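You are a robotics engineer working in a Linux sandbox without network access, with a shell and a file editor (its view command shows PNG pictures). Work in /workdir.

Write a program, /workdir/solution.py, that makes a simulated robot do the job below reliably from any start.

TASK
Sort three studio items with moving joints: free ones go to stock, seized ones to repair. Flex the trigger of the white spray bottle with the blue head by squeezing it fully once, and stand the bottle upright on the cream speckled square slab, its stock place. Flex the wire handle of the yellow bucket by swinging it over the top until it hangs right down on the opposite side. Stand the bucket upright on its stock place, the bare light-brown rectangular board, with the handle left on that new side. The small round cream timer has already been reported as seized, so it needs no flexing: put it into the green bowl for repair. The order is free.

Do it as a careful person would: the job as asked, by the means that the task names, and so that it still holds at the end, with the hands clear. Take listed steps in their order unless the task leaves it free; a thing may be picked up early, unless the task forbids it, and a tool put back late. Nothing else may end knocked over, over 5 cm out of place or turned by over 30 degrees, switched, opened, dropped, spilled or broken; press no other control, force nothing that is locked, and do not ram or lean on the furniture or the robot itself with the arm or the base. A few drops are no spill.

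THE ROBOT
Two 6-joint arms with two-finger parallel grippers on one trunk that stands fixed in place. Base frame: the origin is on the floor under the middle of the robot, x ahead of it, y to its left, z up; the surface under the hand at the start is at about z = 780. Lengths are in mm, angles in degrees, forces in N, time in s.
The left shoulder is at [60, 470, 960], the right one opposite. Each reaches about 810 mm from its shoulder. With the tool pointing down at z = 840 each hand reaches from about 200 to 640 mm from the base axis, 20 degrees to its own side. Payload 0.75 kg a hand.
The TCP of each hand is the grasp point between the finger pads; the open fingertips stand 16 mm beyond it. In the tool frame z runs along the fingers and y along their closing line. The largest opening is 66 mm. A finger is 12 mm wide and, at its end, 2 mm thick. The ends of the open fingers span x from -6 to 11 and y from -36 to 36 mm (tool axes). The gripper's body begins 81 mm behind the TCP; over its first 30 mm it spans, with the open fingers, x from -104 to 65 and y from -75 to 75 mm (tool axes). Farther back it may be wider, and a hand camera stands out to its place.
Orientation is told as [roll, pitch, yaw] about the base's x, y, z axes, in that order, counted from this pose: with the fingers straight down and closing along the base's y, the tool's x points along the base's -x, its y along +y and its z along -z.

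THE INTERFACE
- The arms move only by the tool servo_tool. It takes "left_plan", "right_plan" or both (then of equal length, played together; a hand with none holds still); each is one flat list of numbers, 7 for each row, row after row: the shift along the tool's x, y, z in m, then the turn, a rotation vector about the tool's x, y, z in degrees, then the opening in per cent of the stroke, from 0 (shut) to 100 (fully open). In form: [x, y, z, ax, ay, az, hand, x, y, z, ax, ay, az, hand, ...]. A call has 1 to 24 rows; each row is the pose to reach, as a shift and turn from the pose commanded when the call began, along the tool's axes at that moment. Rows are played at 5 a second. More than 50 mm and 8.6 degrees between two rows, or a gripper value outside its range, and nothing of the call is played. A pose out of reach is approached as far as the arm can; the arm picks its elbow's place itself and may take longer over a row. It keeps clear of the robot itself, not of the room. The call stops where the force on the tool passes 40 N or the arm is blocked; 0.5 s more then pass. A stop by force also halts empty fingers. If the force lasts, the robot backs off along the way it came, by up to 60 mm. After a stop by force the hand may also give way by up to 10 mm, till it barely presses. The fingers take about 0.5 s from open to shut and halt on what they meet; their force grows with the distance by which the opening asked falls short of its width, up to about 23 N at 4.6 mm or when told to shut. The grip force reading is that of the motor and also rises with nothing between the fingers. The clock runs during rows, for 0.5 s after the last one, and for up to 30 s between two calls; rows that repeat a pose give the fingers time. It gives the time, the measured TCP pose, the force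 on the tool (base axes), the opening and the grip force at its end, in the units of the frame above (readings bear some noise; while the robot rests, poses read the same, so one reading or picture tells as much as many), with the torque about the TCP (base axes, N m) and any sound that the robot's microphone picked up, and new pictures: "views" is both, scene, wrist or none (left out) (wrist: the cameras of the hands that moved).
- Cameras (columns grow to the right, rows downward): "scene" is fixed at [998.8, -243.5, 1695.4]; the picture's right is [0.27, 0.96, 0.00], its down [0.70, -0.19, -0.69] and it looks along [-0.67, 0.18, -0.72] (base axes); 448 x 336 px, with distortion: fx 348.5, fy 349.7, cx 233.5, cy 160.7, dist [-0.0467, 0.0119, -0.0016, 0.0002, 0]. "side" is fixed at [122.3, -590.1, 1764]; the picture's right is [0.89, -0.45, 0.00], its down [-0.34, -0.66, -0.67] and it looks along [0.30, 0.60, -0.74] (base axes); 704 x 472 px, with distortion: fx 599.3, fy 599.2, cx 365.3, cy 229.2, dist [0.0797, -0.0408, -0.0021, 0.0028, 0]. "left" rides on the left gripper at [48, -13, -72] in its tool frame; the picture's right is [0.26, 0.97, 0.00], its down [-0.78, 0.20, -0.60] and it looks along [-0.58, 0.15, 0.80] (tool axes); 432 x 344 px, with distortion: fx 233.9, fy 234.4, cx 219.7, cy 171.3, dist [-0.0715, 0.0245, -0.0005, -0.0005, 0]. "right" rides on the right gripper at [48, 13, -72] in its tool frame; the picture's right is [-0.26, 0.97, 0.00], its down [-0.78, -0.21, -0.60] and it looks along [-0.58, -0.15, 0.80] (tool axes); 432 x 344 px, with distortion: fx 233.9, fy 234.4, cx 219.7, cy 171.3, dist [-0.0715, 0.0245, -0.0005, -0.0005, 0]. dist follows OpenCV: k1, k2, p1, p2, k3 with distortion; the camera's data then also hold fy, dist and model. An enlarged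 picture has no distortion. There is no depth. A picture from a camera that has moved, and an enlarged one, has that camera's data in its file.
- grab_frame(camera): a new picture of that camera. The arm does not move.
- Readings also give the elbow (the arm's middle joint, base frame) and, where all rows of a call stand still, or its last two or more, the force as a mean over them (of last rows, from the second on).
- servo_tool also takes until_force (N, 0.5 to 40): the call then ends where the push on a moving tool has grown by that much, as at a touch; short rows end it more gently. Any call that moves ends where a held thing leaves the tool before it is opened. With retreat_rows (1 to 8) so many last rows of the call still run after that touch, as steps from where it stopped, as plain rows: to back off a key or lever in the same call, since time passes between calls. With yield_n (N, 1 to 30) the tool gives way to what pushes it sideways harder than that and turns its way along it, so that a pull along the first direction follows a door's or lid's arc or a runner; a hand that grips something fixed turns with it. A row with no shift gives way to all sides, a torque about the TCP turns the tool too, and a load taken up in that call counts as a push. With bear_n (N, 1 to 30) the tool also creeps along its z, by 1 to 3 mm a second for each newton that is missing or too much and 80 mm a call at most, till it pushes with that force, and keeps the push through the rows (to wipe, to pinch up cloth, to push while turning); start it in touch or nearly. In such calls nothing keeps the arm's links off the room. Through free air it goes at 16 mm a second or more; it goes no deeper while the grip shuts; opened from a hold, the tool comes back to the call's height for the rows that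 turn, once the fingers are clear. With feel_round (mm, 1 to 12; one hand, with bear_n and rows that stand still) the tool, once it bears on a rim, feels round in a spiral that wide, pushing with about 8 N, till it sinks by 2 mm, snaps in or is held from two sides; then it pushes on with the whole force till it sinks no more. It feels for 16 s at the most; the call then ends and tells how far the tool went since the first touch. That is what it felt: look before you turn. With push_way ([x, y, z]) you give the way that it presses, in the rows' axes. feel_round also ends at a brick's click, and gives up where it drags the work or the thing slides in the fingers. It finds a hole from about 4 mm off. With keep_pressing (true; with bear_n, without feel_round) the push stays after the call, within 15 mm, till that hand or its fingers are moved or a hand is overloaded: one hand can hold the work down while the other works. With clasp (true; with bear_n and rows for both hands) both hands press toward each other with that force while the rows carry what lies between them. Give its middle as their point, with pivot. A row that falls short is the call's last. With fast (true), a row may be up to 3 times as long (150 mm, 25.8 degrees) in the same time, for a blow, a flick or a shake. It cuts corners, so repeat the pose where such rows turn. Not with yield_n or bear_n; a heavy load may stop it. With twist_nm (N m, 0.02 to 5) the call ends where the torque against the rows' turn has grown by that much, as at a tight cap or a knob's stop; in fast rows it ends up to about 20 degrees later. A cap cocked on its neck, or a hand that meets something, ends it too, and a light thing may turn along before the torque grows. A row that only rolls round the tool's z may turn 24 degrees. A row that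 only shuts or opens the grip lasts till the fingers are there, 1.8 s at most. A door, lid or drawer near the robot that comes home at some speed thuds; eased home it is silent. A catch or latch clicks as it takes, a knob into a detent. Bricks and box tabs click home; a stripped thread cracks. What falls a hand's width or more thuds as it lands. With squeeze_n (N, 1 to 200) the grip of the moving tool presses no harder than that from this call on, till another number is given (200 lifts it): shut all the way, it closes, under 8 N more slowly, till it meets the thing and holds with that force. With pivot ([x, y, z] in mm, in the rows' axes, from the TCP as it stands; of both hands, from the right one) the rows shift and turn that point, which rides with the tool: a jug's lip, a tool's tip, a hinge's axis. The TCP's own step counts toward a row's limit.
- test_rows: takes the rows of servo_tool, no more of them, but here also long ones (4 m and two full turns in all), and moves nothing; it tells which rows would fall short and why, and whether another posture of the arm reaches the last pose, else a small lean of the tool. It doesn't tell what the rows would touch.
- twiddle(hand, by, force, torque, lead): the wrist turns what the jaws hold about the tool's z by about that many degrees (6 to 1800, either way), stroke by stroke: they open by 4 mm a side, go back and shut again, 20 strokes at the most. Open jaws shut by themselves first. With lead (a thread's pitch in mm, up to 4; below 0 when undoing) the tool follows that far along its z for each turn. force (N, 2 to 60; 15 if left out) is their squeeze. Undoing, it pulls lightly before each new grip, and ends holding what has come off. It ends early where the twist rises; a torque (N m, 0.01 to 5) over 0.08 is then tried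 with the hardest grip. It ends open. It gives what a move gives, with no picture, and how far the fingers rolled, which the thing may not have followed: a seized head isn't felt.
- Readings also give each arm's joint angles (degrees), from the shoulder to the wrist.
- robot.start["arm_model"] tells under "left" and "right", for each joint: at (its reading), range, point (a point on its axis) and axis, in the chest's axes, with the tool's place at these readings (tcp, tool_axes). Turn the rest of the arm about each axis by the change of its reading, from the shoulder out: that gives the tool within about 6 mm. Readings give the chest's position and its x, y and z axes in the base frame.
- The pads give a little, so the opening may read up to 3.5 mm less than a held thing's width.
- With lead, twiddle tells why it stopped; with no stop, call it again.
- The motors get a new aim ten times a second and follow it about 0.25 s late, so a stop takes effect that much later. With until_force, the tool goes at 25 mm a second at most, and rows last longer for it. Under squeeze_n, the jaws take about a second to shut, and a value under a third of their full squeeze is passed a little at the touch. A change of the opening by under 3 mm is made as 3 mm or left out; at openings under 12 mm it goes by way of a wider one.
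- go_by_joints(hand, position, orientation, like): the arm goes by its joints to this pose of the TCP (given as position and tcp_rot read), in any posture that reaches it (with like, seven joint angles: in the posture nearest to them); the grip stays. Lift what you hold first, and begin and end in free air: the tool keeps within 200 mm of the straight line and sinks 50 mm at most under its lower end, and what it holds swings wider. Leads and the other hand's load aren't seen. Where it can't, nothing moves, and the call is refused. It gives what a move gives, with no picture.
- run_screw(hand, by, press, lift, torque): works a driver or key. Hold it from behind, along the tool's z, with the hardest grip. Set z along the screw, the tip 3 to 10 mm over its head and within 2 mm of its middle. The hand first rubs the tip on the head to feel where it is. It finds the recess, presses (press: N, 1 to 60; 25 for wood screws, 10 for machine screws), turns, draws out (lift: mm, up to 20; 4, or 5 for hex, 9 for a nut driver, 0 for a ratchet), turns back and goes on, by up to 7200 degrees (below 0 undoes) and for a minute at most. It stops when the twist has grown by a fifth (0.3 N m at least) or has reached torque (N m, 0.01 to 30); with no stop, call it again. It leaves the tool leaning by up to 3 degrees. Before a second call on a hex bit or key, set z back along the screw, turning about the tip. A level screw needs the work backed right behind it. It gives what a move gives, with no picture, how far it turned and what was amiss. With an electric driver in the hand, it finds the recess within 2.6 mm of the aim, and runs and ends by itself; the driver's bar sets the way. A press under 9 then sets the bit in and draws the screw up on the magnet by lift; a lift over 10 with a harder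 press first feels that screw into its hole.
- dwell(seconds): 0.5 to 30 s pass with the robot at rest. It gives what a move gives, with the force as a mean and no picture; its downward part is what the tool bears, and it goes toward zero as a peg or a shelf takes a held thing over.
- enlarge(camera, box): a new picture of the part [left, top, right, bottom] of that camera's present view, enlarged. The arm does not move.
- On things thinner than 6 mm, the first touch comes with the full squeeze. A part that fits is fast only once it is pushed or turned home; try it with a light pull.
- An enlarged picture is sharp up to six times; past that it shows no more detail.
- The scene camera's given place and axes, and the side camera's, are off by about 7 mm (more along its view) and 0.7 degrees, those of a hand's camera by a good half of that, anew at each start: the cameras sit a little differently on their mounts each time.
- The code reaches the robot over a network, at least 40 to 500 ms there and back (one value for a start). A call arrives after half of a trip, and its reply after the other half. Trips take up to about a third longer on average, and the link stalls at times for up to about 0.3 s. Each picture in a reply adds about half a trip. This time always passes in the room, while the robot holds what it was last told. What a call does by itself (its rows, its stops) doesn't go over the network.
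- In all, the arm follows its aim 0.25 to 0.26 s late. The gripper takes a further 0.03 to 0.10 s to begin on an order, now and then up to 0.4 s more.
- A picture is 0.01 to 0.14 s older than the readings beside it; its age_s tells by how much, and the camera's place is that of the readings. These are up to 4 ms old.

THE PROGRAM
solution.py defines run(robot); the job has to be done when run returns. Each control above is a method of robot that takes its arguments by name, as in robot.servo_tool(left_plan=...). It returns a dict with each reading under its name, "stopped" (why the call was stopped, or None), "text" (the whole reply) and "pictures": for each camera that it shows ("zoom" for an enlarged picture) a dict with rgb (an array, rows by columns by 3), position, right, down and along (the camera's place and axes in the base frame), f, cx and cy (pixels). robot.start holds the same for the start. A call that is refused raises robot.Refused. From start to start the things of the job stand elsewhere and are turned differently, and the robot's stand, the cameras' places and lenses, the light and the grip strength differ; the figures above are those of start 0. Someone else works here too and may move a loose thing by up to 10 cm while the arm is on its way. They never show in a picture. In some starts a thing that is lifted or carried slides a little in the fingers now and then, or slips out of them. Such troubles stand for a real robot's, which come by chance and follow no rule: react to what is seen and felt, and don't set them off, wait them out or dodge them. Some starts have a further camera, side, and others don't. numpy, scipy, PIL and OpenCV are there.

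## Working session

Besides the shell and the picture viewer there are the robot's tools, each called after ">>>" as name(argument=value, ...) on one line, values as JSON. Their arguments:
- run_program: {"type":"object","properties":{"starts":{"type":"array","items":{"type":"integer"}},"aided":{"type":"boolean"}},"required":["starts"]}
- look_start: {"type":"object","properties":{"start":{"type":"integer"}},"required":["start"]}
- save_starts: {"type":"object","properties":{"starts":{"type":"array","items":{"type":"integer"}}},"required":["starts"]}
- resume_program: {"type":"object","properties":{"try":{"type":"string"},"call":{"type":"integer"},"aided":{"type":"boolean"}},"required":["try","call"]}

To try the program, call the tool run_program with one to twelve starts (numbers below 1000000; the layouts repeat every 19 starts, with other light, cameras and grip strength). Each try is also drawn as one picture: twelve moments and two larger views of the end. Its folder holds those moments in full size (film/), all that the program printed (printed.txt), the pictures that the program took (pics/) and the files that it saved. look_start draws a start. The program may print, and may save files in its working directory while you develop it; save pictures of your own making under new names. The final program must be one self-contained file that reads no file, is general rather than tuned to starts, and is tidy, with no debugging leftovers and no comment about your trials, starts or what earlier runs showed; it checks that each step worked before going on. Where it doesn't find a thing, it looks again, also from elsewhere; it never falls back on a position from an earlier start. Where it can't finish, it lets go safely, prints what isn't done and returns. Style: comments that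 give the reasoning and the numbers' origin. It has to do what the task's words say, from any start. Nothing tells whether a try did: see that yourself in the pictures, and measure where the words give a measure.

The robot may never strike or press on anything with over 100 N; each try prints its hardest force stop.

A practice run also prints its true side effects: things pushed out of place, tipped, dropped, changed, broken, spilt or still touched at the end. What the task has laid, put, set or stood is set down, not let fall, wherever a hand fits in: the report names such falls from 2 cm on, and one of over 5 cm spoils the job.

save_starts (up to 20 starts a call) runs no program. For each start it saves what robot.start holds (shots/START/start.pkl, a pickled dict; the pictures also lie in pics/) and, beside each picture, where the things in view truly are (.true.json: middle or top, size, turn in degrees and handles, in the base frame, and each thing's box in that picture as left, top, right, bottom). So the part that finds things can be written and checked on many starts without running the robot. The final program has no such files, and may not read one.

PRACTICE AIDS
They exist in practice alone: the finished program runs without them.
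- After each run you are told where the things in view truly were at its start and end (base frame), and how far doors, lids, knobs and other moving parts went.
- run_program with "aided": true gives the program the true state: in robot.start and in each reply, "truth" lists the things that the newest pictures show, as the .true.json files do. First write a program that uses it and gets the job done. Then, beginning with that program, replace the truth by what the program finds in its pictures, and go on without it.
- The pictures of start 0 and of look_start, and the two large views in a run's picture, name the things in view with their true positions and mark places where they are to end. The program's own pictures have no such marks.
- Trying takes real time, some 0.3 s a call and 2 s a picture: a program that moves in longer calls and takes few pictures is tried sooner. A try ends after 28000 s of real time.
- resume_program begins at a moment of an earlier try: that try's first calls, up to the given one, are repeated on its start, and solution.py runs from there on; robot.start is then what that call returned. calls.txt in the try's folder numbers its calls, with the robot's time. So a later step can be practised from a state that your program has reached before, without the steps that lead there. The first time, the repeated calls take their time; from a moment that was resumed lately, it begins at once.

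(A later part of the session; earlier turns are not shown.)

```bash
cd /workdir; cat dev/parts/00_head.py dev/parts/10_geom.py dev/parts/20_shapes.py dev/parts/30_vision.py
```

```text
"""Sorts three studio items: the seized timer goes into the bowl, the spray bottle is squeezed
once and stood on the slab, and the bucket is stood on the board with its handle swung over.

The fixed cameras tell roughly where things are. The hands truly lie up to 25 mm and 6 degrees
from their readings, so every grip is guided by the hand's own camera, look by look. Each step
is checked by the fingers' gap or by a picture; if it fails, the hand puts back what it holds,
clears away, and the job is taken up again from what the cameras then show.
"""

import itertools

import cv2
import numpy as np
from scipy.linalg import block_diag
from scipy.spatial.transform import Rotation

# ----------------------------------------------------------------------------------------
# Geometry and kinematics (mm, degrees, base frame)
# ----------------------------------------------------------------------------------------

UP = np.array([0.0, 0.0, 1.0])
TOOL_DOWN = np.diag([-1.0, 1.0, -1.0])  # tool axes at roll = pitch = yaw = 0
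TABLE_Z = 780.0

# From robot.start["arm_model"]: link lengths, the upper arm's built-in slant and the ranges
# of the six joints that move. The left arm's yaw and roll joints count the other way round.
SHOULDER = {"left": np.array([60.0, 470.0, 960.0]), "right": np.array([60.0, -470.0, 960.0])}
SENSE = {"left": -1.0, "right": 1.0}
UPPER_ARM, FOREARM, WRIST_TO_TCP, SLANT = 305.9, 300.0, 199.8, 11.25
JOINT_MIN = np.array([-175.0, -104.0, 2.0, -175.0, -105.0, -175.0])
JOINT_MAX = np.array([175.0, 70.0, 178.0, 175.0, 126.0, 175.0])


def vec(*values):
    return np.array(values, float)


def norm(v):
    return float(np.linalg.norm(v))


def wrap(angle):
    return (angle + 180.0) % 360.0 - 180.0


def heading(v):
    return float(np.degrees(np.arctan2(v[1], v[0])))


def rot_y(angle):
    c, s = np.cos(np.radians(angle)), np.sin(np.radians(angle))
    return np.array([[c, 0, s], [0, 1, 0], [-s, 0, c]])


def rot_z(angle):
    c, s = np.cos(np.radians(angle)), np.sin(np.radians(angle))
    return np.array([[c, -s, 0], [s, c, 0], [0, 0, 1]])


def turn(rotvec):
    return cv2.Rodrigues(np.radians(np.asarray(rotvec, float)))[0]


def rotvec_of(rot):
    return Rotation.from_matrix(rot).as_rotvec(degrees=True)


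def aim(azimuth, dip, roll=0.0):
    """Tool axes with the fingers pointing along `azimuth`, `dip` below the level. With no
    roll the fingers close sideways and the hand camera is underneath."""
    return rot_z(azimuth) @ rot_y(dip - 90.0) @ TOOL_DOWN @ rot_z(roll)


def forward(hand, q):
    """TCP, tool axes, elbow and wrist for six joint angles."""
    s = SENSE[hand]
    yaw = rot_z(s * q[0])
    elbow = SHOULDER[hand] + (yaw @ rot_y(q[1] + SLANT))[:, 2] * UPPER_ARM
    fore = yaw @ rot_y(q[1] + q[2])
    wrist = elbow + fore[:, 2] * FOREARM
    rot = fore @ rot_z(s * q[3]) @ rot_y(q[4]) @ rot_z(s * q[5])
    return wrist + rot[:, 2] * WRIST_TO_TCP, rot, elbow, wrist


def inverse(hand, pos, rot, spare=0.0):
    """The elbow-up joint angles (two wrist postures at most) that reach a pose, with
    `spare` degrees left to every joint's stop and to the straight elbow."""
    s = SENSE[hand]
    w = pos - rot[:, 2] * WRIST_TO_TCP - SHOULDER[hand]
    cos_bend = (w @ w - UPPER_ARM**2 - FOREARM**2) / (2 * UPPER_ARM * FOREARM)
    if abs(cos_bend) >= np.cos(np.radians(3 * spare)):
        return []
    bend = np.arccos(cos_bend)
    lean = np.arctan2(np.hypot(w[0], w[1]), w[2]) - np.arctan2(
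        FOREARM * np.sin(bend), UPPER_ARM + FOREARM * cos_bend)
    lean, bend = np.degrees([lean, bend])
    m = (rot_z(heading(w)) @ rot_y(lean + bend)).T @ rot
    found = []
    for k in (1.0, -1.0):
        roll, pitch, spin = np.degrees([np.arctan2(k * m[1, 2], k * m[0, 2]),
                                        k * np.arccos(np.clip(m[2, 2], -1, 1)),
                                        np.arctan2(k * m[2, 1], -k * m[2, 0])])
        q = vec(s * heading(w), lean - SLANT, bend + SLANT, s * roll, pitch, s * spin)
        if np.all(q >= JOINT_MIN + spare) and np.all(q <= JOINT_MAX - spare):
            found.append(q)
    return found


# ----------------------------------------------------------------------------------------
# Shapes of the things, measured by fitting outlines to enlarged pictures. Each has its
# origin under its middle; the bottle's nozzle and the handle's swing are along its x.
# ----------------------------------------------------------------------------------------


def lathe(*profile, sides=48):
    """Corners of a turned body, from (radius, height) pairs."""
    a = np.arange(sides) * 2 * np.pi / sides
    return np.concatenate([np.stack([r * np.cos(a), r * np.sin(a), 0 * a + z], 1)
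                           for r, z in profile])


def block(low, high, bevel):
    """Corners of a box with rounded edges."""
    ways = np.array([d for d in itertools.product((-1.0, 0.0, 1.0), repeat=3) if any(d)])
    ways /= np.linalg.norm(ways, axis=1)[:, None]
    corners = np.array(list(itertools.product(*zip(vec(*low) + bevel, vec(*high) - bevel))))
    return (corners[:, None] + bevel * ways).reshape(-1, 3)


def rod(start, end, radius):
    """Corners of a round rod that lies in the x-z plane."""
    d = vec(*end) - vec(*start)
    body = lathe((radius, 0), (radius, norm(d)), sides=16)
    return body @ rot_y(np.degrees(np.arctan2(d[0], d[2]))).T + start


def sheet(half_x, half_y, z):
    return np.array([(i * half_x, j * half_y, z) for i in (-1, 1) for j in (-1, 1)], float)


class Shape:
    """Convex parts, each with the name of its colour ("plain": any edge will do).
    grain: the step in mm at which it is searched for. period: the turn after which it looks
    the same (0 for round things). core: points that show the first part's colour."""

    def __init__(self, parts, grain, period=0, core=()):
        self.parts, self.grain, self.period = parts, grain, period
        self.core = np.array(core, float)

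    def turned_alike(self, a, b):
        """Within 35 degrees, which tells lengthwise from crosswise."""
        return not self.period or (a - b + 35) % self.period < 70


TIMER_RADIUS, TIMER_HEIGHT = 31.0, 59.5
TIMER = Shape([("cream", lathe((31, 46), (31, 51.7), (29.5, 54.7), (26, TIMER_HEIGHT))),
               ("plain", lathe((28, 0), (31, 3), (31, 48)))],
              grain=5, core=lathe((0, 59), (18, 59), sides=6))

BOWL_RADIUS, BOWL_HEIGHT, BOWL_FLOOR = 65.0, 50.5, 7.0
BOWL = Shape([("green", lathe((30, 0), (50, 14), (58.8, 28), (64.6, BOWL_HEIGHT)))],
             grain=8, core=lathe((20, 45), (45, 45), sides=6))

SLAB_TOP, BOARD_TOP = 10.0, 7.0
SLAB = Shape([("cream", sheet(90, 90, SLAB_TOP))], grain=8, period=90,
             core=lathe((30, SLAB_TOP), (70, SLAB_TOP), sides=8))
BOARD = Shape([("brown", sheet(120, 140, BOARD_TOP))], grain=8, period=180,
              core=lathe((30, BOARD_TOP), (65, BOARD_TOP), (100, BOARD_TOP), sides=12))

TRIGGER_PIVOT, TRIGGER_STROKE = vec(38, 0, 186), 22.0
HEAD = [("blue", block((-27.4, -10.3, 183), (50.0, 10.3, 204), 3)),
        ("blue", block((-15.6, -9.6, 167.7), (11.7, 9.6, 187), 2)),
        ("blue", lathe((15.7, 153.5), (15.7, 167.7), sides=24))]
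FLASK = [("plain", block((46, -7.8, 186.7), (59.8, 7.8, 202.3), 1.5)),
         ("plain", lathe((13.9, 130.5), (13.9, 155), sides=24)),
         ("plain", lathe((30, 0), (34, 5), (34, 94), (31, 102), (14.9, 130.5), sides=32))]
TRIGGER = [rod((37.7, 0, 186), (39.9, 0, 160.8), 4.85), rod((39.9, 0, 160.8), (49.9, 0, 138.5), 4.85)]
BOTTLE = Shape(HEAD + FLASK + [("plain", part) for part in TRIGGER], grain=4, period=360,
               core=[(x, 0, 194) for x in (-18, 0, 20, 40)])
# In the fingers it is seen from just below the neck, so its parts cover one another upward.
HELD_BOTTLE = Shape([("white", FLASK[2][1]), ("white", lathe((13.9, 130.5), (13.9, 153.5), sides=24)),
                     *HEAD[::-1], ("plain", TRIGGER[1])], grain=4, core=[(0, 0, 125), (0, 0, 140)])

BUCKET_RADIUS, BUCKET_HEIGHT = 138.6, 265.0
HINGE_HEIGHT, HANDLE_RADIUS, HANDLE_STOP = 245.0, 146.3, 93.0
PAIL = [("yellow", lathe((100.5, 0), (103.8, 4), (133.1, 255), sides=96)),
        ("yellow", lathe((BUCKET_RADIUS, 248), (BUCKET_RADIUS, 263), (137, BUCKET_HEIGHT), sides=96))]
BUCKET = Shape(PAIL, grain=14, core=lathe((40, 250), (100, 250), sides=8))
BARREL = lathe(*[(r, s * y) for r, y in ((4.6, 44.7), (8.9, 40.7), (10.3, 15)) for s in (-1, 1)],
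               sides=20)[:, [0, 2, 1]]
ROLLER = Shape([("white", BARREL)], grain=3, period=180, core=[(0, y, 0) for y in (-30, 0, 30)])


def roller_at(swing):
    """Middle of the handle's white roller; swing is 0 straight up and positive toward +x."""
    return vec(0, 0, HINGE_HEIGHT) + rot_y(swing)[:, 2] * HANDLE_RADIUS


def bucket_with_handle(swing):
    return Shape([("white", BARREL + roller_at(swing))] + PAIL, grain=5, period=360,
                 core=ROLLER.core + roller_at(swing))


def finger_shape(gap):
    """Both fingers, in the tool frame, as far back as the hand camera sees them."""
    tip = list(itertools.product((-0.6, 8.9), (0.0, 2.85), (16.0,)))
    root = list(itertools.product((-24.2, 22.7), (6.4, 29.8), (-50.0,)))
    return Shape([("black", (np.array(tip + root) + vec(0, gap / 2, 0)) * vec(1, side, 1))
                  for side in (-1, 1)], grain=1.5, core=[(4, s * (gap / 2 + 3), 5) for s in (-1, 1)])


# ----------------------------------------------------------------------------------------
# Vision: outlines of the shapes are laid over a picture and moved until they lie on edges
# ----------------------------------------------------------------------------------------


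def ramp(x, low, high):
    return np.clip((x - low) / (high - low), 0.0, 1.0)


def sample(image, uv, outside=0.0):
    """The image at pixel places of any array shape."""
    flat = np.asarray(uv, np.float32).reshape(-1, 2)
    count = len(flat)
    flat = np.resize(flat, (count // 1024 + 1, 1024, 2))  # remap wants a 2-D map
    got = cv2.remap(image, flat, None, cv2.INTER_LINEAR, borderValue=(outside,) * 4)
    return got.reshape((-1,) + image.shape[2:])[:count].reshape(uv.shape[:-1] + image.shape[2:])


class View:
    """A picture without distortion, its camera, and how much each pixel is of each colour.
    Colours are logarithms of brightness, red/green and yellow/blue, counted from `tint`, the
    table's colour in that camera: this takes out exposure and colour cast."""

    def __init__(self, pic, tint=None):
        self.f = vec(pic["f"], pic.get("fy", pic["f"]))
        self.c = vec(pic["cx"], pic["cy"])
        self.pos = vec(*pic["position"])
        axes = np.stack([pic["right"], pic["down"], pic["along"]], 1)
        self.rot = Rotation.from_matrix(axes).as_matrix()
        rgb = np.asarray(pic["rgb"], np.float32)
        self.size = vec(rgb.shape[1], rgb.shape[0])
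        if "dist" in pic:
            k = np.array([[self.f[0], 0, self.c[0]], [0, self.f[1], self.c[1]], [0, 0, 1]])
            rgb = cv2.undistort(rgb, k, vec(*pic["dist"]))
        self.rgb = cv2.GaussianBlur(rgb, (0, 0), 0.8)
        r, g, b = np.moveaxis(self.rgb, 2, 0)
        # Hue counts for more than brightness in an edge: shadows change brightness only.
        self.shade = np.dstack([(r + g + b) / 3, 3 * (r - g), r + g - 2 * b])
        r, g, b = np.log(r + 4), np.log(g + 4), np.log(b + 4)
        self.logs = np.dstack([(r + g + b) / 3, r - g, (r + g) / 2 - b])
        self.tint = self.table_colour() if tint is None else tint
        self.maps = {}
        self.covered = np.zeros(rgb.shape[:2], np.float32)
        self.on_hand = False

    def table_colour(self):
        """The brighter half of what lies in the work area, the robot left out, is mostly bare
        table. Overexposed pixels have lost its hue."""
        uv = self.project(np.mgrid[280:700:10, -800:800:10, TABLE_Z:TABLE_Z + 1].reshape(3, -1).T)
        seen, peak = sample(self.logs, uv), sample(self.rgb, uv).max(1)
        lit = seen[:, 0] > np.percentile(seen[peak > 0, 0], 90) - 1.0
        hues = seen[lit & (peak < max(250, np.percentile(peak[lit], 5)) + 0.01)]
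        hues = hues[hues[:, 0] >= np.median(hues[:, 0]), 1:]
        return np.r_[np.percentile(seen[lit, 0], 75), np.median(hues, axis=0)]

    def colour(self, name):
        """About 1 on things of that colour and 0 elsewhere; the numbers are the things'
        measured colours, with room for shade and gloss."""
        if name not in self.maps:
            light, red, yellow = np.moveaxis(self.logs - self.tint, 2, 0)

            def near(red0, yellow0, red_room, yellow_room):
                off = np.hypot((red - red0) / red_room, (yellow - yellow0) / yellow_room)
                return ramp(off, 1.5, 0.75)

            def pale():
                return near(0, 0, 0.12, 0.17) * ramp(light, -1.0, -0.7)

            self.maps[name] = {
                "dark": lambda: ramp(light, -0.8, -1.05) * near(-0.06, -0.12, 0.17, 0.22),
                "black": lambda: ramp(light, -0.8, -1.05) * ramp(yellow, 0.5, 0.25),
                "yellow": lambda: ramp(yellow, 0.35, 0.7) * near(0.17, yellow, 0.25, 1),
                "green": lambda: ramp(red, -0.1, -0.2) * ramp(yellow - 0.7 * red, -0.04, 0.04),
                "blue": lambda: near(-0.3, -0.5, 0.11, 0.22) * ramp(light, -0.25, -0.55),
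                "white": lambda: near(-0.06, -0.08, 0.2, 0.3) * ramp(light, -1.4, -1.0),
                # Shade deepens the table's own hue (yellow = 1.6 red); cream lies off that line.
                # In bright light it is the first to be overexposed, and has no hue then.
                "cream": lambda: np.where(self.rgb[..., 1] > 251, 1,
                                          pale() * np.clip((yellow - 1.6 * red) / 0.035, -1, 2)),
                "brown": lambda: pale() * np.clip(48 * red - 9 * yellow + 0.9 * light, -1, 4),
            }[name]().astype(np.float32)
        return self.maps[name]

    def contrast(self, name, inside, outside):
        """How well the colours at pairs of pixels suit the edge of a thing of that colour."""
        colour = sample(self.colour(name), inside)
        if name != "white":
            return colour - sample(self.colour(name), outside)
        # Wall and table are as pale as the roller, so any edge counts that runs the right way,
        # unless it is a finger's own. Directions are compared as doubled complex angles.
        if "edges" not in self.maps:
            dx, dy = (cv2.Sobel(self.shade, cv2.CV_32F, *axis, scale=1 / 8) for axis in ((1, 0), (0, 1)))
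            double = np.sum((dx + 1j * dy) ** 2, 2)
            mean = cv2.GaussianBlur(np.dstack([double.real, double.imag, abs(double)]), (0, 0), 1.5)
            self.maps["edges"] = np.float32(mean[..., :2] / (mean[..., 2:] + 2.0))
        across = (outside - inside) @ (1, 1j)
        edge = sample(self.maps["edges"], (inside + outside) / 2) @ (1, 1j)
        finger = abs(sample(self.covered, outside) - sample(self.covered, inside))
        return colour * np.maximum(np.real(edge * across.conj() / across) * (1 - 0.6 * finger),
                                   sample(self.colour("yellow"), outside))

    def pixels(self, local):
        """Pixel places of points given in the camera's frame."""
        return self.c + self.f * local[..., :2] / np.maximum(local[..., 2:], 5.0)

    def project(self, points):
        return self.pixels((points - self.pos) @ self.rot)

    def cover(self, shape, rot, shift):
        """Marks what the fingers, or a thing in them, hide from a hand camera."""
        self.on_hand = True
        for _, corners in shape.parts:
            hull = cv2.convexHull(np.int32(self.pixels(corners @ rot.T + shift) + 0.5))
            cv2.fillConvexPoly(self.covered, hull, 1.0)
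            cv2.polylines(self.covered, [hull], True, 1.0, 3)
        # The head's shaded underside is as dark as the robot; only their places tell them apart.
        self.maps["blue"] = np.maximum(self.colour("blue"), 0.7 * self.colour("dark")) * (1 - self.covered)

    def hidden(self, uv, name):
        """1 where a thing of this colour can't be judged: the picture ends, or the robot is in
        the way, or, for the flat board, the bucket."""
        masks = [self.covered] if self.on_hand and name != "white" else []
        if name not in ("black", "white") and not (masks and name == "blue"):
            masks.append(self.colour("dark"))
        if name == "brown":
            masks.append(self.colour("yellow"))
        outside = np.any((uv < 1) | (uv > self.size - 2), axis=-1)
        return np.max([outside] + [sample(mask, uv) for mask in masks], axis=0)


def outline(view, shape, rot, shift, count):
    """About `count` points on the shape's outline, for rot and shift from the shape's frame
    to the camera's: the points (shape's frame), their outward normals in the picture, and
    their colours. A part is covered by those listed before it and those of its own colour."""
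    hulls = []
    for _, corners in shape.parts:
        uv = view.pixels(corners @ rot.T + shift)
        order = cv2.convexHull(uv.astype(np.float32), returnPoints=False)[:, 0]
        side = np.roll(uv[order], -1, 0) - uv[order]
        normal = side[:, ::-1] * (1, -1) / (np.linalg.norm(side, axis=1, keepdims=True) + 1e-9)
        near = np.clip(uv[order], -0.15 * view.size, 1.15 * view.size)  # what is far out gets few points
        length = np.linalg.norm(np.roll(near, -1, 0) - near, axis=1) + 1e-6
        hulls.append((corners[order], uv[order], normal, length))
    spacing = [np.sqrt(h[3].sum()) for h in hulls]
    points, normals, names = [], [], []
    for i, (corners, _, normal, length) in enumerate(hulls):
        name = shape.parts[i][0]
        n = int(count * spacing[i] / sum(spacing)) + 4
        ends = np.cumsum(length)
        at = (np.arange(n) + 0.5) * ends[-1] / n
        j = np.searchsorted(ends, at)
        left = ((ends[j] - at) / length[j])[:, None]
        found = corners[j] * left + corners[(j + 1) % len(corners)] * (1 - left)
        local = found @ rot.T + shift
        uv, keep = view.pixels(local), local[:, 2] > 20
        for k, (_, start, outward, _) in enumerate(hulls):
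            if k < i or (k > i and shape.parts[k][0] == name):
                keep &= (uv @ outward.T - np.sum(start * outward, 1)).max(1) > 0.5
        points.append(found[keep])
        normals.append(normal[j][keep])
        names += [name] * int(keep.sum())
    return np.concatenate(points), np.concatenate(normals), np.array(names, str)


def sweep(view, shape, rot, shift, moves, grain):
    """For each of `moves` (camera's frame), how well colour changes across the outline."""
    name = shape.parts[0][0]
    core = view.pixels(shape.core @ rot.T + shift + moves[:, None])
    filled = ramp(sample(view.colour(name), core), 0.1, 0.6).sum(1)
    filled /= np.sum(1 - view.hidden(core, name), 1) + 0.5
    score = np.zeros(len(moves))
    worth = np.flatnonzero(filled > 0.3)
    if not len(worth):
        return score
    points, normals, names = outline(view, shape, rot, shift, 50 * len(shape.parts) ** 0.5)
    local = points @ rot.T + shift + moves[worth, None]
    uv = view.pixels(local)
    across = normals * np.maximum(1.2, 0.9 * grain * view.f[0] / local[..., 2:])
    total, count = 0.0, 0
    for name in set(names) - {"plain"}:
        inside, outside = (uv[:, names == name] + k * across[:, names == name] for k in (-1, 1))
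        step = np.clip(view.contrast(name, inside, outside), -0.3, 1)
        hidden = view.hidden(inside, name)
        total = total + np.sum(step * (1 - hidden) + 0.2 * hidden, 1)
        count += inside.shape[1]
    score[worth] = total / max(count, 1) * np.minimum(filled[worth] / 0.75, 1)
    return score


def edges_near(view, uv, normals, names, reach, margin):
    """Along each normal: the places of edges (pixels from the outline) and how likely each
    is the one sought, by its sharpness and by the colours `margin` pixels to either side."""
    at = np.arange(-reach, reach + 0.1, 0.5)
    line = uv[:, None] + at[None, :, None] * normals[:, None]
    along = normals[:, None, ::-1] * (1, -1)
    shade = sum(sample(view.shade, line + k * along) for k in (-1.2, 0, 1.2)) / 3
    slope = np.linalg.norm(shade[:, 2:] - shade[:, :-2], axis=-1)
    before, peak, after = slope[:, :-2], slope[:, 1:-1], slope[:, 2:]
    is_peak = (peak >= before) & (peak > after)
    place = at[2:-2] + is_peak * 0.25 * (before - after) / np.minimum(before + after - 2 * peak, -1e-6)
    weight = is_peak * peak**2 / (peak**2 + 9.0)
    for name in set(names):
        rows = names == name
        inside, outside = (line[rows, 2:-2] + k * margin * normals[rows, None] for k in (-1, 1))
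        if name == "plain":
            weight[rows] *= 0.5 * peak[rows] / (peak[rows] + 4.0)
        else:
            weight[rows] *= np.clip(view.contrast(name, inside, outside), 0, 1)
        # An edge against something that may be in front could be that thing's own edge.
        weight[rows] *= (1 - view.hidden(inside, name)) * (1 - 0.7 * view.hidden(outside, name))
    return place, weight


def fit(view, shape, placed, start, mean, cov, grain):
    """Gauss-Newton fit of the outline to edges, from coarse to fine. placed(x) gives rot and
    shift into the camera's frame; mean and cov are what is known of x beforehand.
    Returns x, its covariance, and the share of the visible coloured outline that fits."""
    x, prior = np.array(start, float), np.linalg.inv(cov)
    rot, shift = placed(x)
    pixel = view.f[0] / max((shape.core.mean(0) @ rot.T + shift)[2], 40.0)  # per mm
    fine = max(0.8, 0.12 * shape.grain * pixel)
    margin = max(2.0, 0.3 * shape.grain * pixel)
    for blur in np.r_[np.geomspace(max(0.8 * grain * pixel, 2 * fine), fine, 7), fine, fine]:
        rot, shift = placed(x)
        points, normals, names = outline(view, shape, rot, shift, 150 * len(shape.parts) ** 0.5)
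        if len(points) < 10:
            return x, cov, 0.0
        uv = view.pixels(points @ rot.T + shift)
        place, weight = edges_near(view, uv, normals, names, 3 * blur + 1.5, margin)
        weight = weight * np.exp(-place**2 / (2 * blur**2))
        found = weight.sum(1)
        offset = (weight * place).sum(1) / (found + 1e-9)
        # Neighbouring points err together, so about four of them count as one measurement.
        trust = found / (found + 0.2) / (4 * blur**2)
        jac = np.empty((len(points), len(x)))
        for i, dx in enumerate(0.05 * np.eye(len(x))):
            rot, shift = placed(x + dx)
            jac[:, i] = np.sum((view.pixels(points @ rot.T + shift) - uv) * normals, 1) / 0.05
        info = jac.T @ (trust[:, None] * jac) + prior
        x = x + np.linalg.solve(info, 1.3 * jac.T @ (trust * offset) + 1.3 * prior @ (mean - x))
    coloured = names != "plain"
    clear = 1 - view.hidden(uv - margin * normals, shape.parts[0][0])[coloured]
    good = np.minimum(found / 0.35, 1)[coloured]
    # The fewer points are in sight, the less they prove.
    return x, np.linalg.inv(info), float(good.sum() / (0.75 * clear.sum() + 0.25 * len(clear) + 1))


def standing(view):
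    """placed() for x = (x, y, z, yaw) of a thing that stands upright."""
    return lambda x: (view.rot.T @ rot_z(x[3]), view.rot.T @ (x[:3] - view.pos))


def search(view, shape, middle, half, yaw=None):
    """The three best places (score, [x, y, z, yaw]) for a shape within `half` (x, y) of `middle`
    and, given a `yaw`, turned nearly so. An outline is drawn once for each turn and each tile
    of up to 200 mm, and slid about."""
    grain = shape.grain
    turns = np.arange(0, shape.period, 10 if shape.period == 360 else 7.5) if shape.period else [0]
    turns = [angle for angle in turns if yaw is None or shape.turned_alike(angle, yaw)]
    counts = np.ceil(vec(*half) / 100)
    dx, dy = half / counts
    tile = np.mgrid[-dx:dx:grain, -dy:dy:grain, 0:1].reshape(3, -1).T
    found = []
    for i, j in itertools.product(*(np.arange(1 - n, n, 2) for n in counts)):
        centre = middle[:3] + (i * dx, j * dy, 0)
        for angle in turns:
            score = sweep(view, shape, *standing(view)(vec(*centre, angle)), tile @ view.rot, grain)
            best = int(np.argmax(score))
            found.append((score[best], vec(*(centre + tile[best]), angle)))
    chosen = []
    for score, pose in sorted(found, key=lambda item: -item[0]):
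        if len(chosen) < 3 and all(norm(pose[:2] - p[:2]) > 40 for _, p in chosen):
            chosen.append((score, pose))
    return chosen
```

```bash
cd /workdir; cat dev/parts/40_track.py dev/parts/50_arm.py dev/parts/60_survey.py
```

```text
class Eye:
    """A hand camera. Its place on the gripper is a few millimetres off the one it reports,
    so it is measured once against the fingertips."""

    def __init__(self, pic, pos, rot, gap):
        view = View(pic)
        self.tint = view.tint
        self.told = (rot.T @ (view.pos - pos), rot.T @ view.rot)
        fingers = finger_shape(gap)

        def placed(x):
            mount = turn(x[3:]) @ self.told[1]
            return mount.T, -mount.T @ (self.told[0] + self.told[1] @ x[:3])

        # It errs by about 2.5 mm across its view and twice that along it: four times as far is searched.
        moves = np.mgrid[-10:11, -10:11, -20:21:2].reshape(3, -1).T.astype(float)
        score = sweep(view, fingers, *placed(np.zeros(6)), -moves, 1.5)
        x, _, self.support = fit(view, fingers, placed, np.r_[moves[np.argmax(score)], 0, 0, 0],
                                 np.zeros(6), np.diag([3, 3, 6, 0.3, 0.3, 0.3]) ** 2, 1.5)
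        self.pos, self.rot = self.told[0] + self.told[1] @ x[:3], turn(x[3:]) @ self.told[1]

    def view(self, pic, gap, held=None):
        """The picture with the camera's true place on the tool, and the tool's read pose."""
        view = View(pic, self.tint)
        rot = view.rot @ self.told[1].T
        view.tcp = view.pos - rot @ self.told[0]
        view.pos, view.rot = view.tcp + rot @ self.pos, rot @ self.rot
        view.cover(finger_shape(gap), self.rot.T, -self.rot.T @ self.pos)
        if held:
            shape, axes, origin = held
            view.cover(shape, self.rot.T @ axes, self.rot.T @ (origin - self.pos))
        return view


class Track:
    """Where a standing thing is as one hand has to reckon it. The hand truly lies up to
    25 mm and 6 degrees from its readings, but that error changes slowly. So the state is
    the thing's place in the frame of the readings (x, y, z, yaw) and the turn that takes
    the read tool axes to the true ones; each picture refines both."""

    def __init__(self, shape, pose):
        self.shape = shape
        self.x = np.r_[pose, 0.0, 0.0, 0.0]
        self.cov = np.diag([20, 20, 12, 2.5, 2.5, 2.5, 2.5]) ** 2
        self.last = None

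    @property
    def pos(self):
        return self.x[:3]

    @property
    def yaw(self):
        return self.x[3]

    def to_hand(self, point, rot, pose=None):
        """The pose to read for the tool to be truly at `point` of the thing, with axes `rot`
        in the thing's frame; with `pose`, for the thing standing there instead."""
        pose = self.x if pose is None else pose
        frame = rot_z(pose[3])
        return pose[:3] + frame @ point, turn(-self.x[4:]) @ frame @ rot

    @staticmethod
    def seen_by(view):
        def placed(x):
            true = turn(x[4:])
            rot = true @ view.rot
            return rot.T @ rot_z(x[3]), rot.T @ (x[:3] - view.tcp - true @ (view.pos - view.tcp))
        return placed

    def drift(self, view):
        """The error of the readings drifts with the way the hand has gone since the last look."""
        if self.last is not None:
            way = norm(view.tcp - self.last.tcp) + 3 * norm(rotvec_of(view.rot @ self.last.rot.T))
            self.cov = self.cov + np.diag([0.7 + 0.04 * way] * 3 + [0.2] + [0.3 + 0.006 * way] * 3) ** 2
        self.last = view

    def update(self, view, reach):
        """Looks for the thing within `reach` mm of where it was. Returns whether it is seen."""
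        placed, first = self.seen_by(view), self.last is None
        self.drift(view)
        grain = max(0.6 * self.shape.grain, reach / 20)
        side = np.arange(-reach, reach + 1, grain)
        moves = np.array(np.meshgrid(side, side, side[abs(side) <= 30])).reshape(3, -1).T
        score = sweep(view, self.shape, *placed(self.x), moves @ turn(self.x[4:]) @ view.rot, grain)
        score -= 0.0007 * np.linalg.norm(moves * (1, 1, 3), axis=1)
        # A picture tells distance worst, so the best match of each 25 mm of distance is fitted.
        ray = self.pos + rot_z(self.yaw) @ self.shape.core.mean(0) - view.pos
        layers, fits = np.round(moves @ ray / norm(ray) / 25), []
        best = [moves[np.argmax(np.where(layers == layer, score, -1))]
                for layer in np.unique(layers[score >= min(score.max(), 0.5 * score.max())])]
        for move in [np.zeros(3), *best]:
            # Farther off than drift explains, the thing has been moved, and maybe turned.
            far = norm(move) * (norm(move) > 10)
            cov = self.cov + np.diag([far, far, min(far, 5), 0 if first else 0.2 * far, 0, 0, 0]) ** 2
            fits.append(fit(view, self.shape, placed, self.x + np.r_[move, 0, 0, 0, 0], self.x, cov, grain))
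        x, cov, self.support = max(fits, key=lambda found: found[2] - 0.001 * norm(found[0] - self.x))
        if self.support > 0.35:
            self.x, self.cov = x, cov
        return self.support > 0.35


# ----------------------------------------------------------------------------------------
# The arms
# ----------------------------------------------------------------------------------------

STROKE = 66.0


class Trouble(Exception):
    """A step did not work out; the job is looked at afresh."""


# Points that stand for the open gripper (tool frame): fingertips, finger roots and body.
GRIPPER = np.array([(4, y, 16) for y in (-36, 36)]
                   + list(itertools.product((-24, 24), (-63, 63), (-50,)))
                   + list(itertools.product((-104, -20, 65), (-75, 0, 75), (-81, -140))), float)
LINK_RADIUS = 45.0


def room_around(points, obstacles):
    """The least distance from points to upright cylinders (x, y, radius, top)."""
    x, y, radius, top = np.reshape(obstacles, (-1, 4)).T[:, :, None]
    beside = np.hypot(points[:, 0] - x, points[:, 1] - y) - radius
    return float(np.maximum(beside, points[:, 2] - top).min(initial=1000.0))


def clearance(hand, path, obstacles):
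    """The least distance of gripper and forearm from the obstacles and the table."""
    obstacles = [*obstacles, (0, 0, 1e4, TABLE_Z)]
    frames = [forward(hand, q) for q in path]
    gripper = np.concatenate([GRIPPER @ rot.T + pos for pos, rot, _, _ in frames])
    forearm = np.concatenate([np.linspace(elbow, wrist, 6) for _, _, elbow, wrist in frames])
    return min(room_around(gripper, obstacles), room_around(forearm, obstacles) - LINK_RADIUS)


def joint_path(hand, postures):
    """Steps of 30 mm and 7 degrees at most from each posture to the next."""
    path = []
    for a, b in zip(postures, postures[1:]):
        frames = [forward(hand, q) for q in np.linspace(a, b, 11)]
        way = sum(max(norm(f[0] - g[0]), 4.3 * norm(rotvec_of(f[1] @ g[1].T)))
                  for f, g in zip(frames, frames[1:]))
        path += list(np.linspace(a, b, int(max(way / 30, np.abs(b - a).max() / 7)) + 2)[1:])
    return path


def postures_for(hand, poses, spare, obstacles):
    """Joint angles for a run of poses, all with the wrist the same way round, or None if
    one is out of reach or within a centimetre of an obstacle."""
    options = []
    for pose in poses:
        options.append(inverse(hand, *pose, spare))
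        if not options[-1]:
            return None
    for first in sorted(options[0], key=lambda q: abs(q[3])):
        path = [first]
        for found in options[1:]:
            path += [q for q in found if np.abs(q - path[-1]).max() < 60][:1]
        if len(path) == len(poses) and clearance(hand, path, obstacles) > 10:
            return path
    return None


class Arm:
    """One arm. Its joints are soft: each rests short of its command by a sag and by its
    friction, on the side it last moved to. Moves are given as joint angles to be read, and
    are sent with that lag added."""

    def __init__(self, robot, hand):
        self.robot, self.hand = robot, hand
        self.read(robot.start)
        self.home = self.q
        self.side = np.zeros(6)
        self.opening = STROKE
        self.eye = Eye(robot.start["pictures"][hand], self.pos, self.rot, self.gap)

    def read(self, reply):
        self.q = np.delete(vec(*reply[self.hand + "_joint angles"]), 2)
        self.pos = vec(*reply[self.hand + "_position"])
        self.rot = Rotation.from_euler("xyz", reply[self.hand + "_tcp_rot"],
                                       degrees=True).as_matrix() @ TOOL_DOWN
        self.gap = reply[self.hand + "_finger_gap"]
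        self.grip = reply[self.hand + "_finger_force"]
        self.force = vec(*reply[self.hand + "_wrist_force"])

    def command(self, q, side):
        """The pose to command for the joints to come to rest at q. The shoulder's sag and
        friction grow with the hand's lever (fitted to free moves); the friction is taken a
        sixth too low, so that a joint never overshoots."""
        pos, _, _, wrist = forward(self.hand, q)
        lever = norm(((pos + wrist) / 2 - SHOULDER[self.hand])[:2]) / 1000
        sag = vec(0, 0.4 - 3.6 * lever, 0, 0, 0, 0)
        friction = vec(0.1, 1.85 * lever, 0.32, 0.1, 0.18, 0.12)
        return forward(self.hand, q + sag + side * friction)[:2]

    def joints_for(self, pos, rot, near=None):
        """At the end of the arm's reach the fingers may point outward by up to 8 degrees
        more than asked; each degree brings the wrist about 3 mm nearer."""
        near = self.q if near is None else near
        away = np.cross(rot[:, 2], pos - SHOULDER[self.hand])
        for tip in np.arange(0, 8.1, 0.5):
            found = inverse(self.hand, pos, turn(tip * away / norm(away)) @ rot, spare=2)
            if found:
                return min(found, key=lambda q: np.abs(q - near).sum())
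        raise Trouble(f"the {self.hand} hand can't reach {np.round(pos)}")

    def line(self, pos, rot, step=25.0):
        """Joint angles along a straight move, `step` mm (or a quarter as many degrees) apart."""
        spin = rotvec_of(rot @ self.rot.T)
        count = int(max(norm(pos - self.pos), 4 * norm(spin)) / step) + 1
        path = [self.q]
        for share in np.arange(1, count + 1) / count:
            path.append(self.joints_for(self.pos + share * (pos - self.pos),
                                        turn(share * spin) @ self.rot, path[-1]))
        return path[1:]

    def with_shoulder_at(self, angle, q):
        """Nearly the posture q, with the TCP kept in place by the other joints."""
        pos = forward(self.hand, q)[0]
        jac = np.array([forward(self.hand, q + 0.1 * step)[0] - pos for step in np.eye(6)]).T / 0.1
        others = jac * (1, 0, 1, 1, 1, 1)
        change = -others.T @ np.linalg.solve(others @ others.T + 0.3 * np.eye(3), jac[:, 1])
        change[1] = 1.0
        return q + change * (angle - q[1])

    def play(self, path, opening=None, **options):
        """Runs through the joint angles in `path`. Returns why it was stopped, or None."""
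        self.opening = self.opening if opening is None else opening
        poses, anchor = [self.command(self.q, self.side)], self.q
        for q in path:
            # Turning the shoulder back puts the tool 5 mm off: not worth it for a smaller step.
            if -0.45 < (q[1] - anchor[1]) * self.side[1] < 0:
                q = self.with_shoulder_at(anchor[1], q)
            moving = np.abs(q - anchor) > 0.07
            side = np.where(moving, np.sign(q - anchor), self.side)
            if side[1] != self.side[1]:  # take up the shoulder's play before the rest sets off
                poses.append(self.command(anchor, side))
            poses.append(self.command(q, side))
            self.side, anchor = side, np.where(moving, q, anchor)
        return self.send(poses, **options)

    def send(self, poses, **options):
        """Sends the command from the first of `poses` through the others, in rows that the
        robot accepts. The last row is repeated, to give the joints time."""
        steps = [poses[0]]
        for (a, rot_a), (b, rot_b) in zip(poses, poses[1:] + poses[-1:]):
            spin = rotvec_of(rot_b @ rot_a.T)
            count = int(max(norm(b - a) / 45, norm(spin) / 8)) + 1
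            steps += [(a + k / count * (b - a), turn(k / count * spin) @ rot_a)
                      for k in range(1, count + 1)]
        while len(steps) > 1:
            (origin, axes), rows = steps[0], []
            for pos, rot in steps[1:25]:
                rows += [*(pos - origin) @ axes / 1000, *rotvec_of(axes.T @ rot),
                         100 * self.opening / STROKE]
            reply = self.robot.servo_tool(**{self.hand + "_plan": [float(v) for v in rows]},
                                          views="none", **options)
            self.read(reply)
            if reply["stopped"]:
                self.side = vec(0, 1, 0, 0, 0, 0)  # the command is reset, and the shoulder sags
                return reply["stopped"]
            steps = steps[24:]
        return None

    def follow(self, path, opening=None, **options):
        stopped = self.play(path, opening, **options)
        if stopped and "force" in stopped and self.q[2] < 45:
            # With the elbow nearly straight its friction alone can read as 40 N, so once more.
            nearest = np.argmin(np.abs(path - self.q).sum(1))
            stopped = self.play(path[nearest:], opening, **options)
        if stopped:
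            raise Trouble(f"the {self.hand} arm was stopped: {stopped}")

    def ease(self):
        """After a touch the arm leans on its load, and would spring down when it lets go."""
        leaning, self.side = self.side, np.zeros(6)
        self.send([self.command(self.q, leaning), self.command(self.q, self.side)])

    def move(self, pos, rot, step=25.0, opening=None, within=None):
        """A straight move; with `within`, corrected till the reading is that near."""
        self.follow(self.line(pos, rot, step), opening)
        for _ in range(4 if within else 0):
            if norm(self.pos - pos) > within:
                self.follow(self.line(pos, rot, step))

    def fingers(self, opening, squeeze=200):
        self.follow([self.q] * 4, opening, squeeze_n=squeeze)

    def look(self, held=None):
        """`held`: shape, axes and origin (tool frame) of a thing that blocks the view."""
        pic = self.robot.grab_frame(camera=self.hand)["pictures"][self.hand]
        return self.eye.view(pic, self.gap, held)

    def travel(self, goal, obstacles, opening=None):
        """Goes by the joints to the posture `goal`: directly if that keeps clear, else by way
        of the start's raised shoulder and elbow, where the hand passes over everything."""
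        for _ in range(4):  # in passing the straight wrist, the arm may turn it the other way round
            raised = [np.r_[q[0], self.home[1:3], q[3:]] for q in (self.q, goal)]
            paths = [joint_path(self.hand, [self.q, *via, goal])
                     for via in ([], raised[:1], raised[1:], raised)]
            enough = min(50, clearance(self.hand, [self.q, goal], obstacles) - 5)
            self.follow(max(paths, key=lambda p: min(enough, clearance(self.hand, p, obstacles))), opening)
            if np.abs(self.q - goal).max() < 20:
                return
        raise Trouble(f"the {self.hand} arm took another posture")


# ----------------------------------------------------------------------------------------
# Where the things are
# ----------------------------------------------------------------------------------------

THINGS = {"timer": TIMER, "bowl": BOWL, "bottle": BOTTLE, "slab": SLAB, "bucket": BUCKET, "board": BOARD}
# Radius and height of an upright cylinder round each thing that an arm could strike.
BULK = {"timer": (TIMER_RADIUS, TIMER_HEIGHT), "bowl": (BOWL_RADIUS, BOWL_FLOOR + TIMER_HEIGHT),
        "bottle": (60.0, 204.0), "bucket": (HANDLE_RADIUS + 5, BUCKET_HEIGHT)}
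WORK_MIDDLE, WORK_HALF = vec(450, 0, TABLE_Z), (300, 600)  # the table within the arms' reach
# Quality of a sighting: true ones mostly score over SURE, chance fits under LIKELY.
SURE, LIKELY, FAINT = 0.7, 0.55, 0.4


class Survey:
    """Finds things with the fixed cameras, and with the hands' where those fail. A camera
    places everything up to 35 mm off, but all alike; so each camera's sightings are kept
    apart, and the way from a thing to its goal is taken within one camera."""

    def __init__(self, robot, arms):
        self.robot, self.arms = robot, arms
        pictures = robot.start["pictures"]
        self.tints = {camera: View(pic).tint for camera, pic in pictures.items()}
        self.fixed = [camera for camera in pictures if camera not in arms]
        self.seen = {}
        self.raised = None  # the bucket's turn, while its handle may be standing up

    def place(self, name):
        """[x, y, z, yaw]: the mean of the sightings, with the turn of the best."""
        poses = list(self.seen[name].values())
        return np.r_[np.mean(poses, axis=0)[:3], poses[0][3]]

    def way(self, name, goal):
        """The level shift that takes one thing onto another."""
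        ways = [self.seen[goal][c] - pose for c, pose in self.seen[name].items() if c in self.seen[goal]]
        return np.mean(ways or [self.place(goal) - self.place(name)], axis=0)[:3] * (1, 1, 0)

    def obstacles(self, but=None):
        found = [(*self.place(name)[:2], radius, TABLE_Z + height)
                 for name, (radius, height) in BULK.items() if name in self.seen and name != but]
        if self.raised is not None and but != "bucket":
            for y in (-110, -55, 0, 55, 110):
                x, y, z = rot_z(self.raised) @ (0, y, np.sqrt(160**2 - y**2)) + self.place("bucket")[:3]
                found.append((x, y, 30, z + HINGE_HEIGHT))
        return found

    def look(self, camera):
        return View(self.robot.grab_frame(camera=camera)["pictures"][camera], self.tints[camera])

    def close_up(self, camera, view, shape, pose):
        rot, shift = standing(view)(pose)
        uv = view.pixels(np.concatenate([corners for _, corners in shape.parts]) @ rot.T + shift)
        middle = (uv.min(0) + uv.max(0)) / 2
        half = np.maximum(0.65 * np.ptp(uv, axis=0).max(), view.size / 14)
        box = np.r_[np.clip(middle - half, 0, view.size - 20), np.clip(middle + half, 20, view.size)]
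        reply = self.robot.enlarge(camera=camera, box=[int(v) for v in box])
        return View(reply["pictures"]["zoom"], self.tints[camera])

    def close_ups(self, shape, name, height=0.0):
        """For each fixed camera that has seen a thing: an enlarged picture of a shape `height`
        over its place, and that pose."""
        for camera, pose in list(self.seen[name].items()):
            if camera in self.fixed:
                pose = pose + (0, 0, height, 0)
                yield self.close_up(camera, self.look(camera), shape, pose), pose

    def check(self, camera, view, shape, pose, half, yaw=None):
        """(quality, pose) of the best match near a pose, in an enlarged picture."""
        zoom, z = self.close_up(camera, view, shape, pose), pose[2]
        score, pose = search(zoom, shape, pose, (half, half), yaw)[0]
        for _ in range(2):  # the second round starts nearer, and so finds the finer edges
            pose, _, support = fit(zoom, shape, standing(zoom), pose, np.r_[pose[:2], z, pose[3]],
                                   np.diag([20, 20, 1, 15]) ** 2, shape.grain)
        return (score + support) / 2, pose

    def sight(self, camera, shape, middle, half, yaw=None):
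        """(quality, pose) of the best match in one camera."""
        view, found = self.look(camera), [(0.0, None)]
        for score, pose in search(view, shape, middle, half, yaw):
            if score > 0.1 and found[-1][0] < SURE:
                found.append(self.check(camera, view, shape, pose, 30, yaw))
        return max(found, key=lambda item: item[0])

    def hanging(self, shape, goal, height):
        """The level offset of a hanging thing's foot from a goal, and its lean (a rotation
        vector), or None if no fixed camera shows it well."""
        found = []
        for zoom, pose in self.close_ups(shape, goal, height):
            x = np.r_[search(zoom, shape, pose, (60, 60))[0][1][:3], 0, 0]

            def placed(x):
                return zoom.rot.T @ turn([*x[3:], 0]), zoom.rot.T @ (x[:3] - zoom.pos)

            for _ in range(2):
                x, _, support = fit(zoom, shape, placed, x, np.r_[pose[:3], 0, 0],
                                    np.diag([40, 40, 20, 4, 4]) ** 2, shape.grain)
            if support > LIKELY:
                found.append((np.r_[x[:2] - pose[:2], 0], np.r_[x[3:], 0]))
        return np.mean(found, axis=0) if found else None

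    def note(self, name, sightings, least):
        """Keeps the best sighting, if it is good enough, and those that agree with it. A faint
        one is kept only if the fixed cameras have none better."""
        ranked = sorted(sightings.items(), key=lambda item: -item[1][0])
        quality, best = ranked[0][1]
        if quality < least:
            return False
        fair = np.clip(max(sightings[camera][0] for camera in self.fixed), FAINT, LIKELY)
        self.seen[name] = {camera: pose for camera, (score, pose) in ranked
                           if score >= fair and norm(pose[:2] - best[:2]) < 70
                           and THINGS[name].turned_alike(pose[3], best[3])}
        return True

    def confirm(self, name):
        """Makes sure of a thing that may be partly hidden by now, without moving an arm. Such
        a one is measured badly, and two edges of the board fit crosswise as well; so its old
        place stands unless one nearby, turned alike, fits clearly better. Returns whether it does."""
        if name not in self.seen:
            self.find(name)
            return False
        shape, place, best = THINGS[name], self.place(name), 0.0
        for camera, pose in self.seen[name].items():
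            if camera in self.fixed and best < LIKELY:
                quality, now = self.check(camera, self.look(camera), shape, pose, 8, place[3])
                best = max(best, quality if norm(now[:2] - pose[:2]) < 20 else 0.0)
        if best >= LIKELY:
            return True
        sightings = {camera: self.sight(camera, shape, place, (130, 130), place[3]) for camera in self.fixed}
        self.note(name, sightings, max(LIKELY, best + 0.15))
        return norm(self.place(name)[:2] - place[:2]) < 25

    def find(self, name, rise=0.0):
        """Looks everywhere for a thing whose foot is `rise` over the table."""
        where = (THINGS[name], WORK_MIDDLE + rise * UP, WORK_HALF)
        sightings = {camera: self.sight(camera, *where) for camera in self.fixed}
        if self.note(name, sightings, LIKELY):
            return self.place(name)
        for inward, arm in itertools.product((45, 15), self.arms.values()):
            # The start's posture, turned inward and with the camera tipped farther down.
            arm.travel(arm.home + (inward, 0, 0, 0, 10, 0), self.obstacles())
            sightings[arm.hand, inward] = self.sight(arm.hand, *where)
            sightings.update({camera: self.sight(camera, *where) for camera in self.fixed})
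            arm.travel(arm.home, self.obstacles())
            if self.note(name, sightings, LIKELY):
                return self.place(name)
        if not self.note(name, sightings, FAINT):
            raise Trouble(f"the {name} is not to be seen")
        return self.place(name)
```

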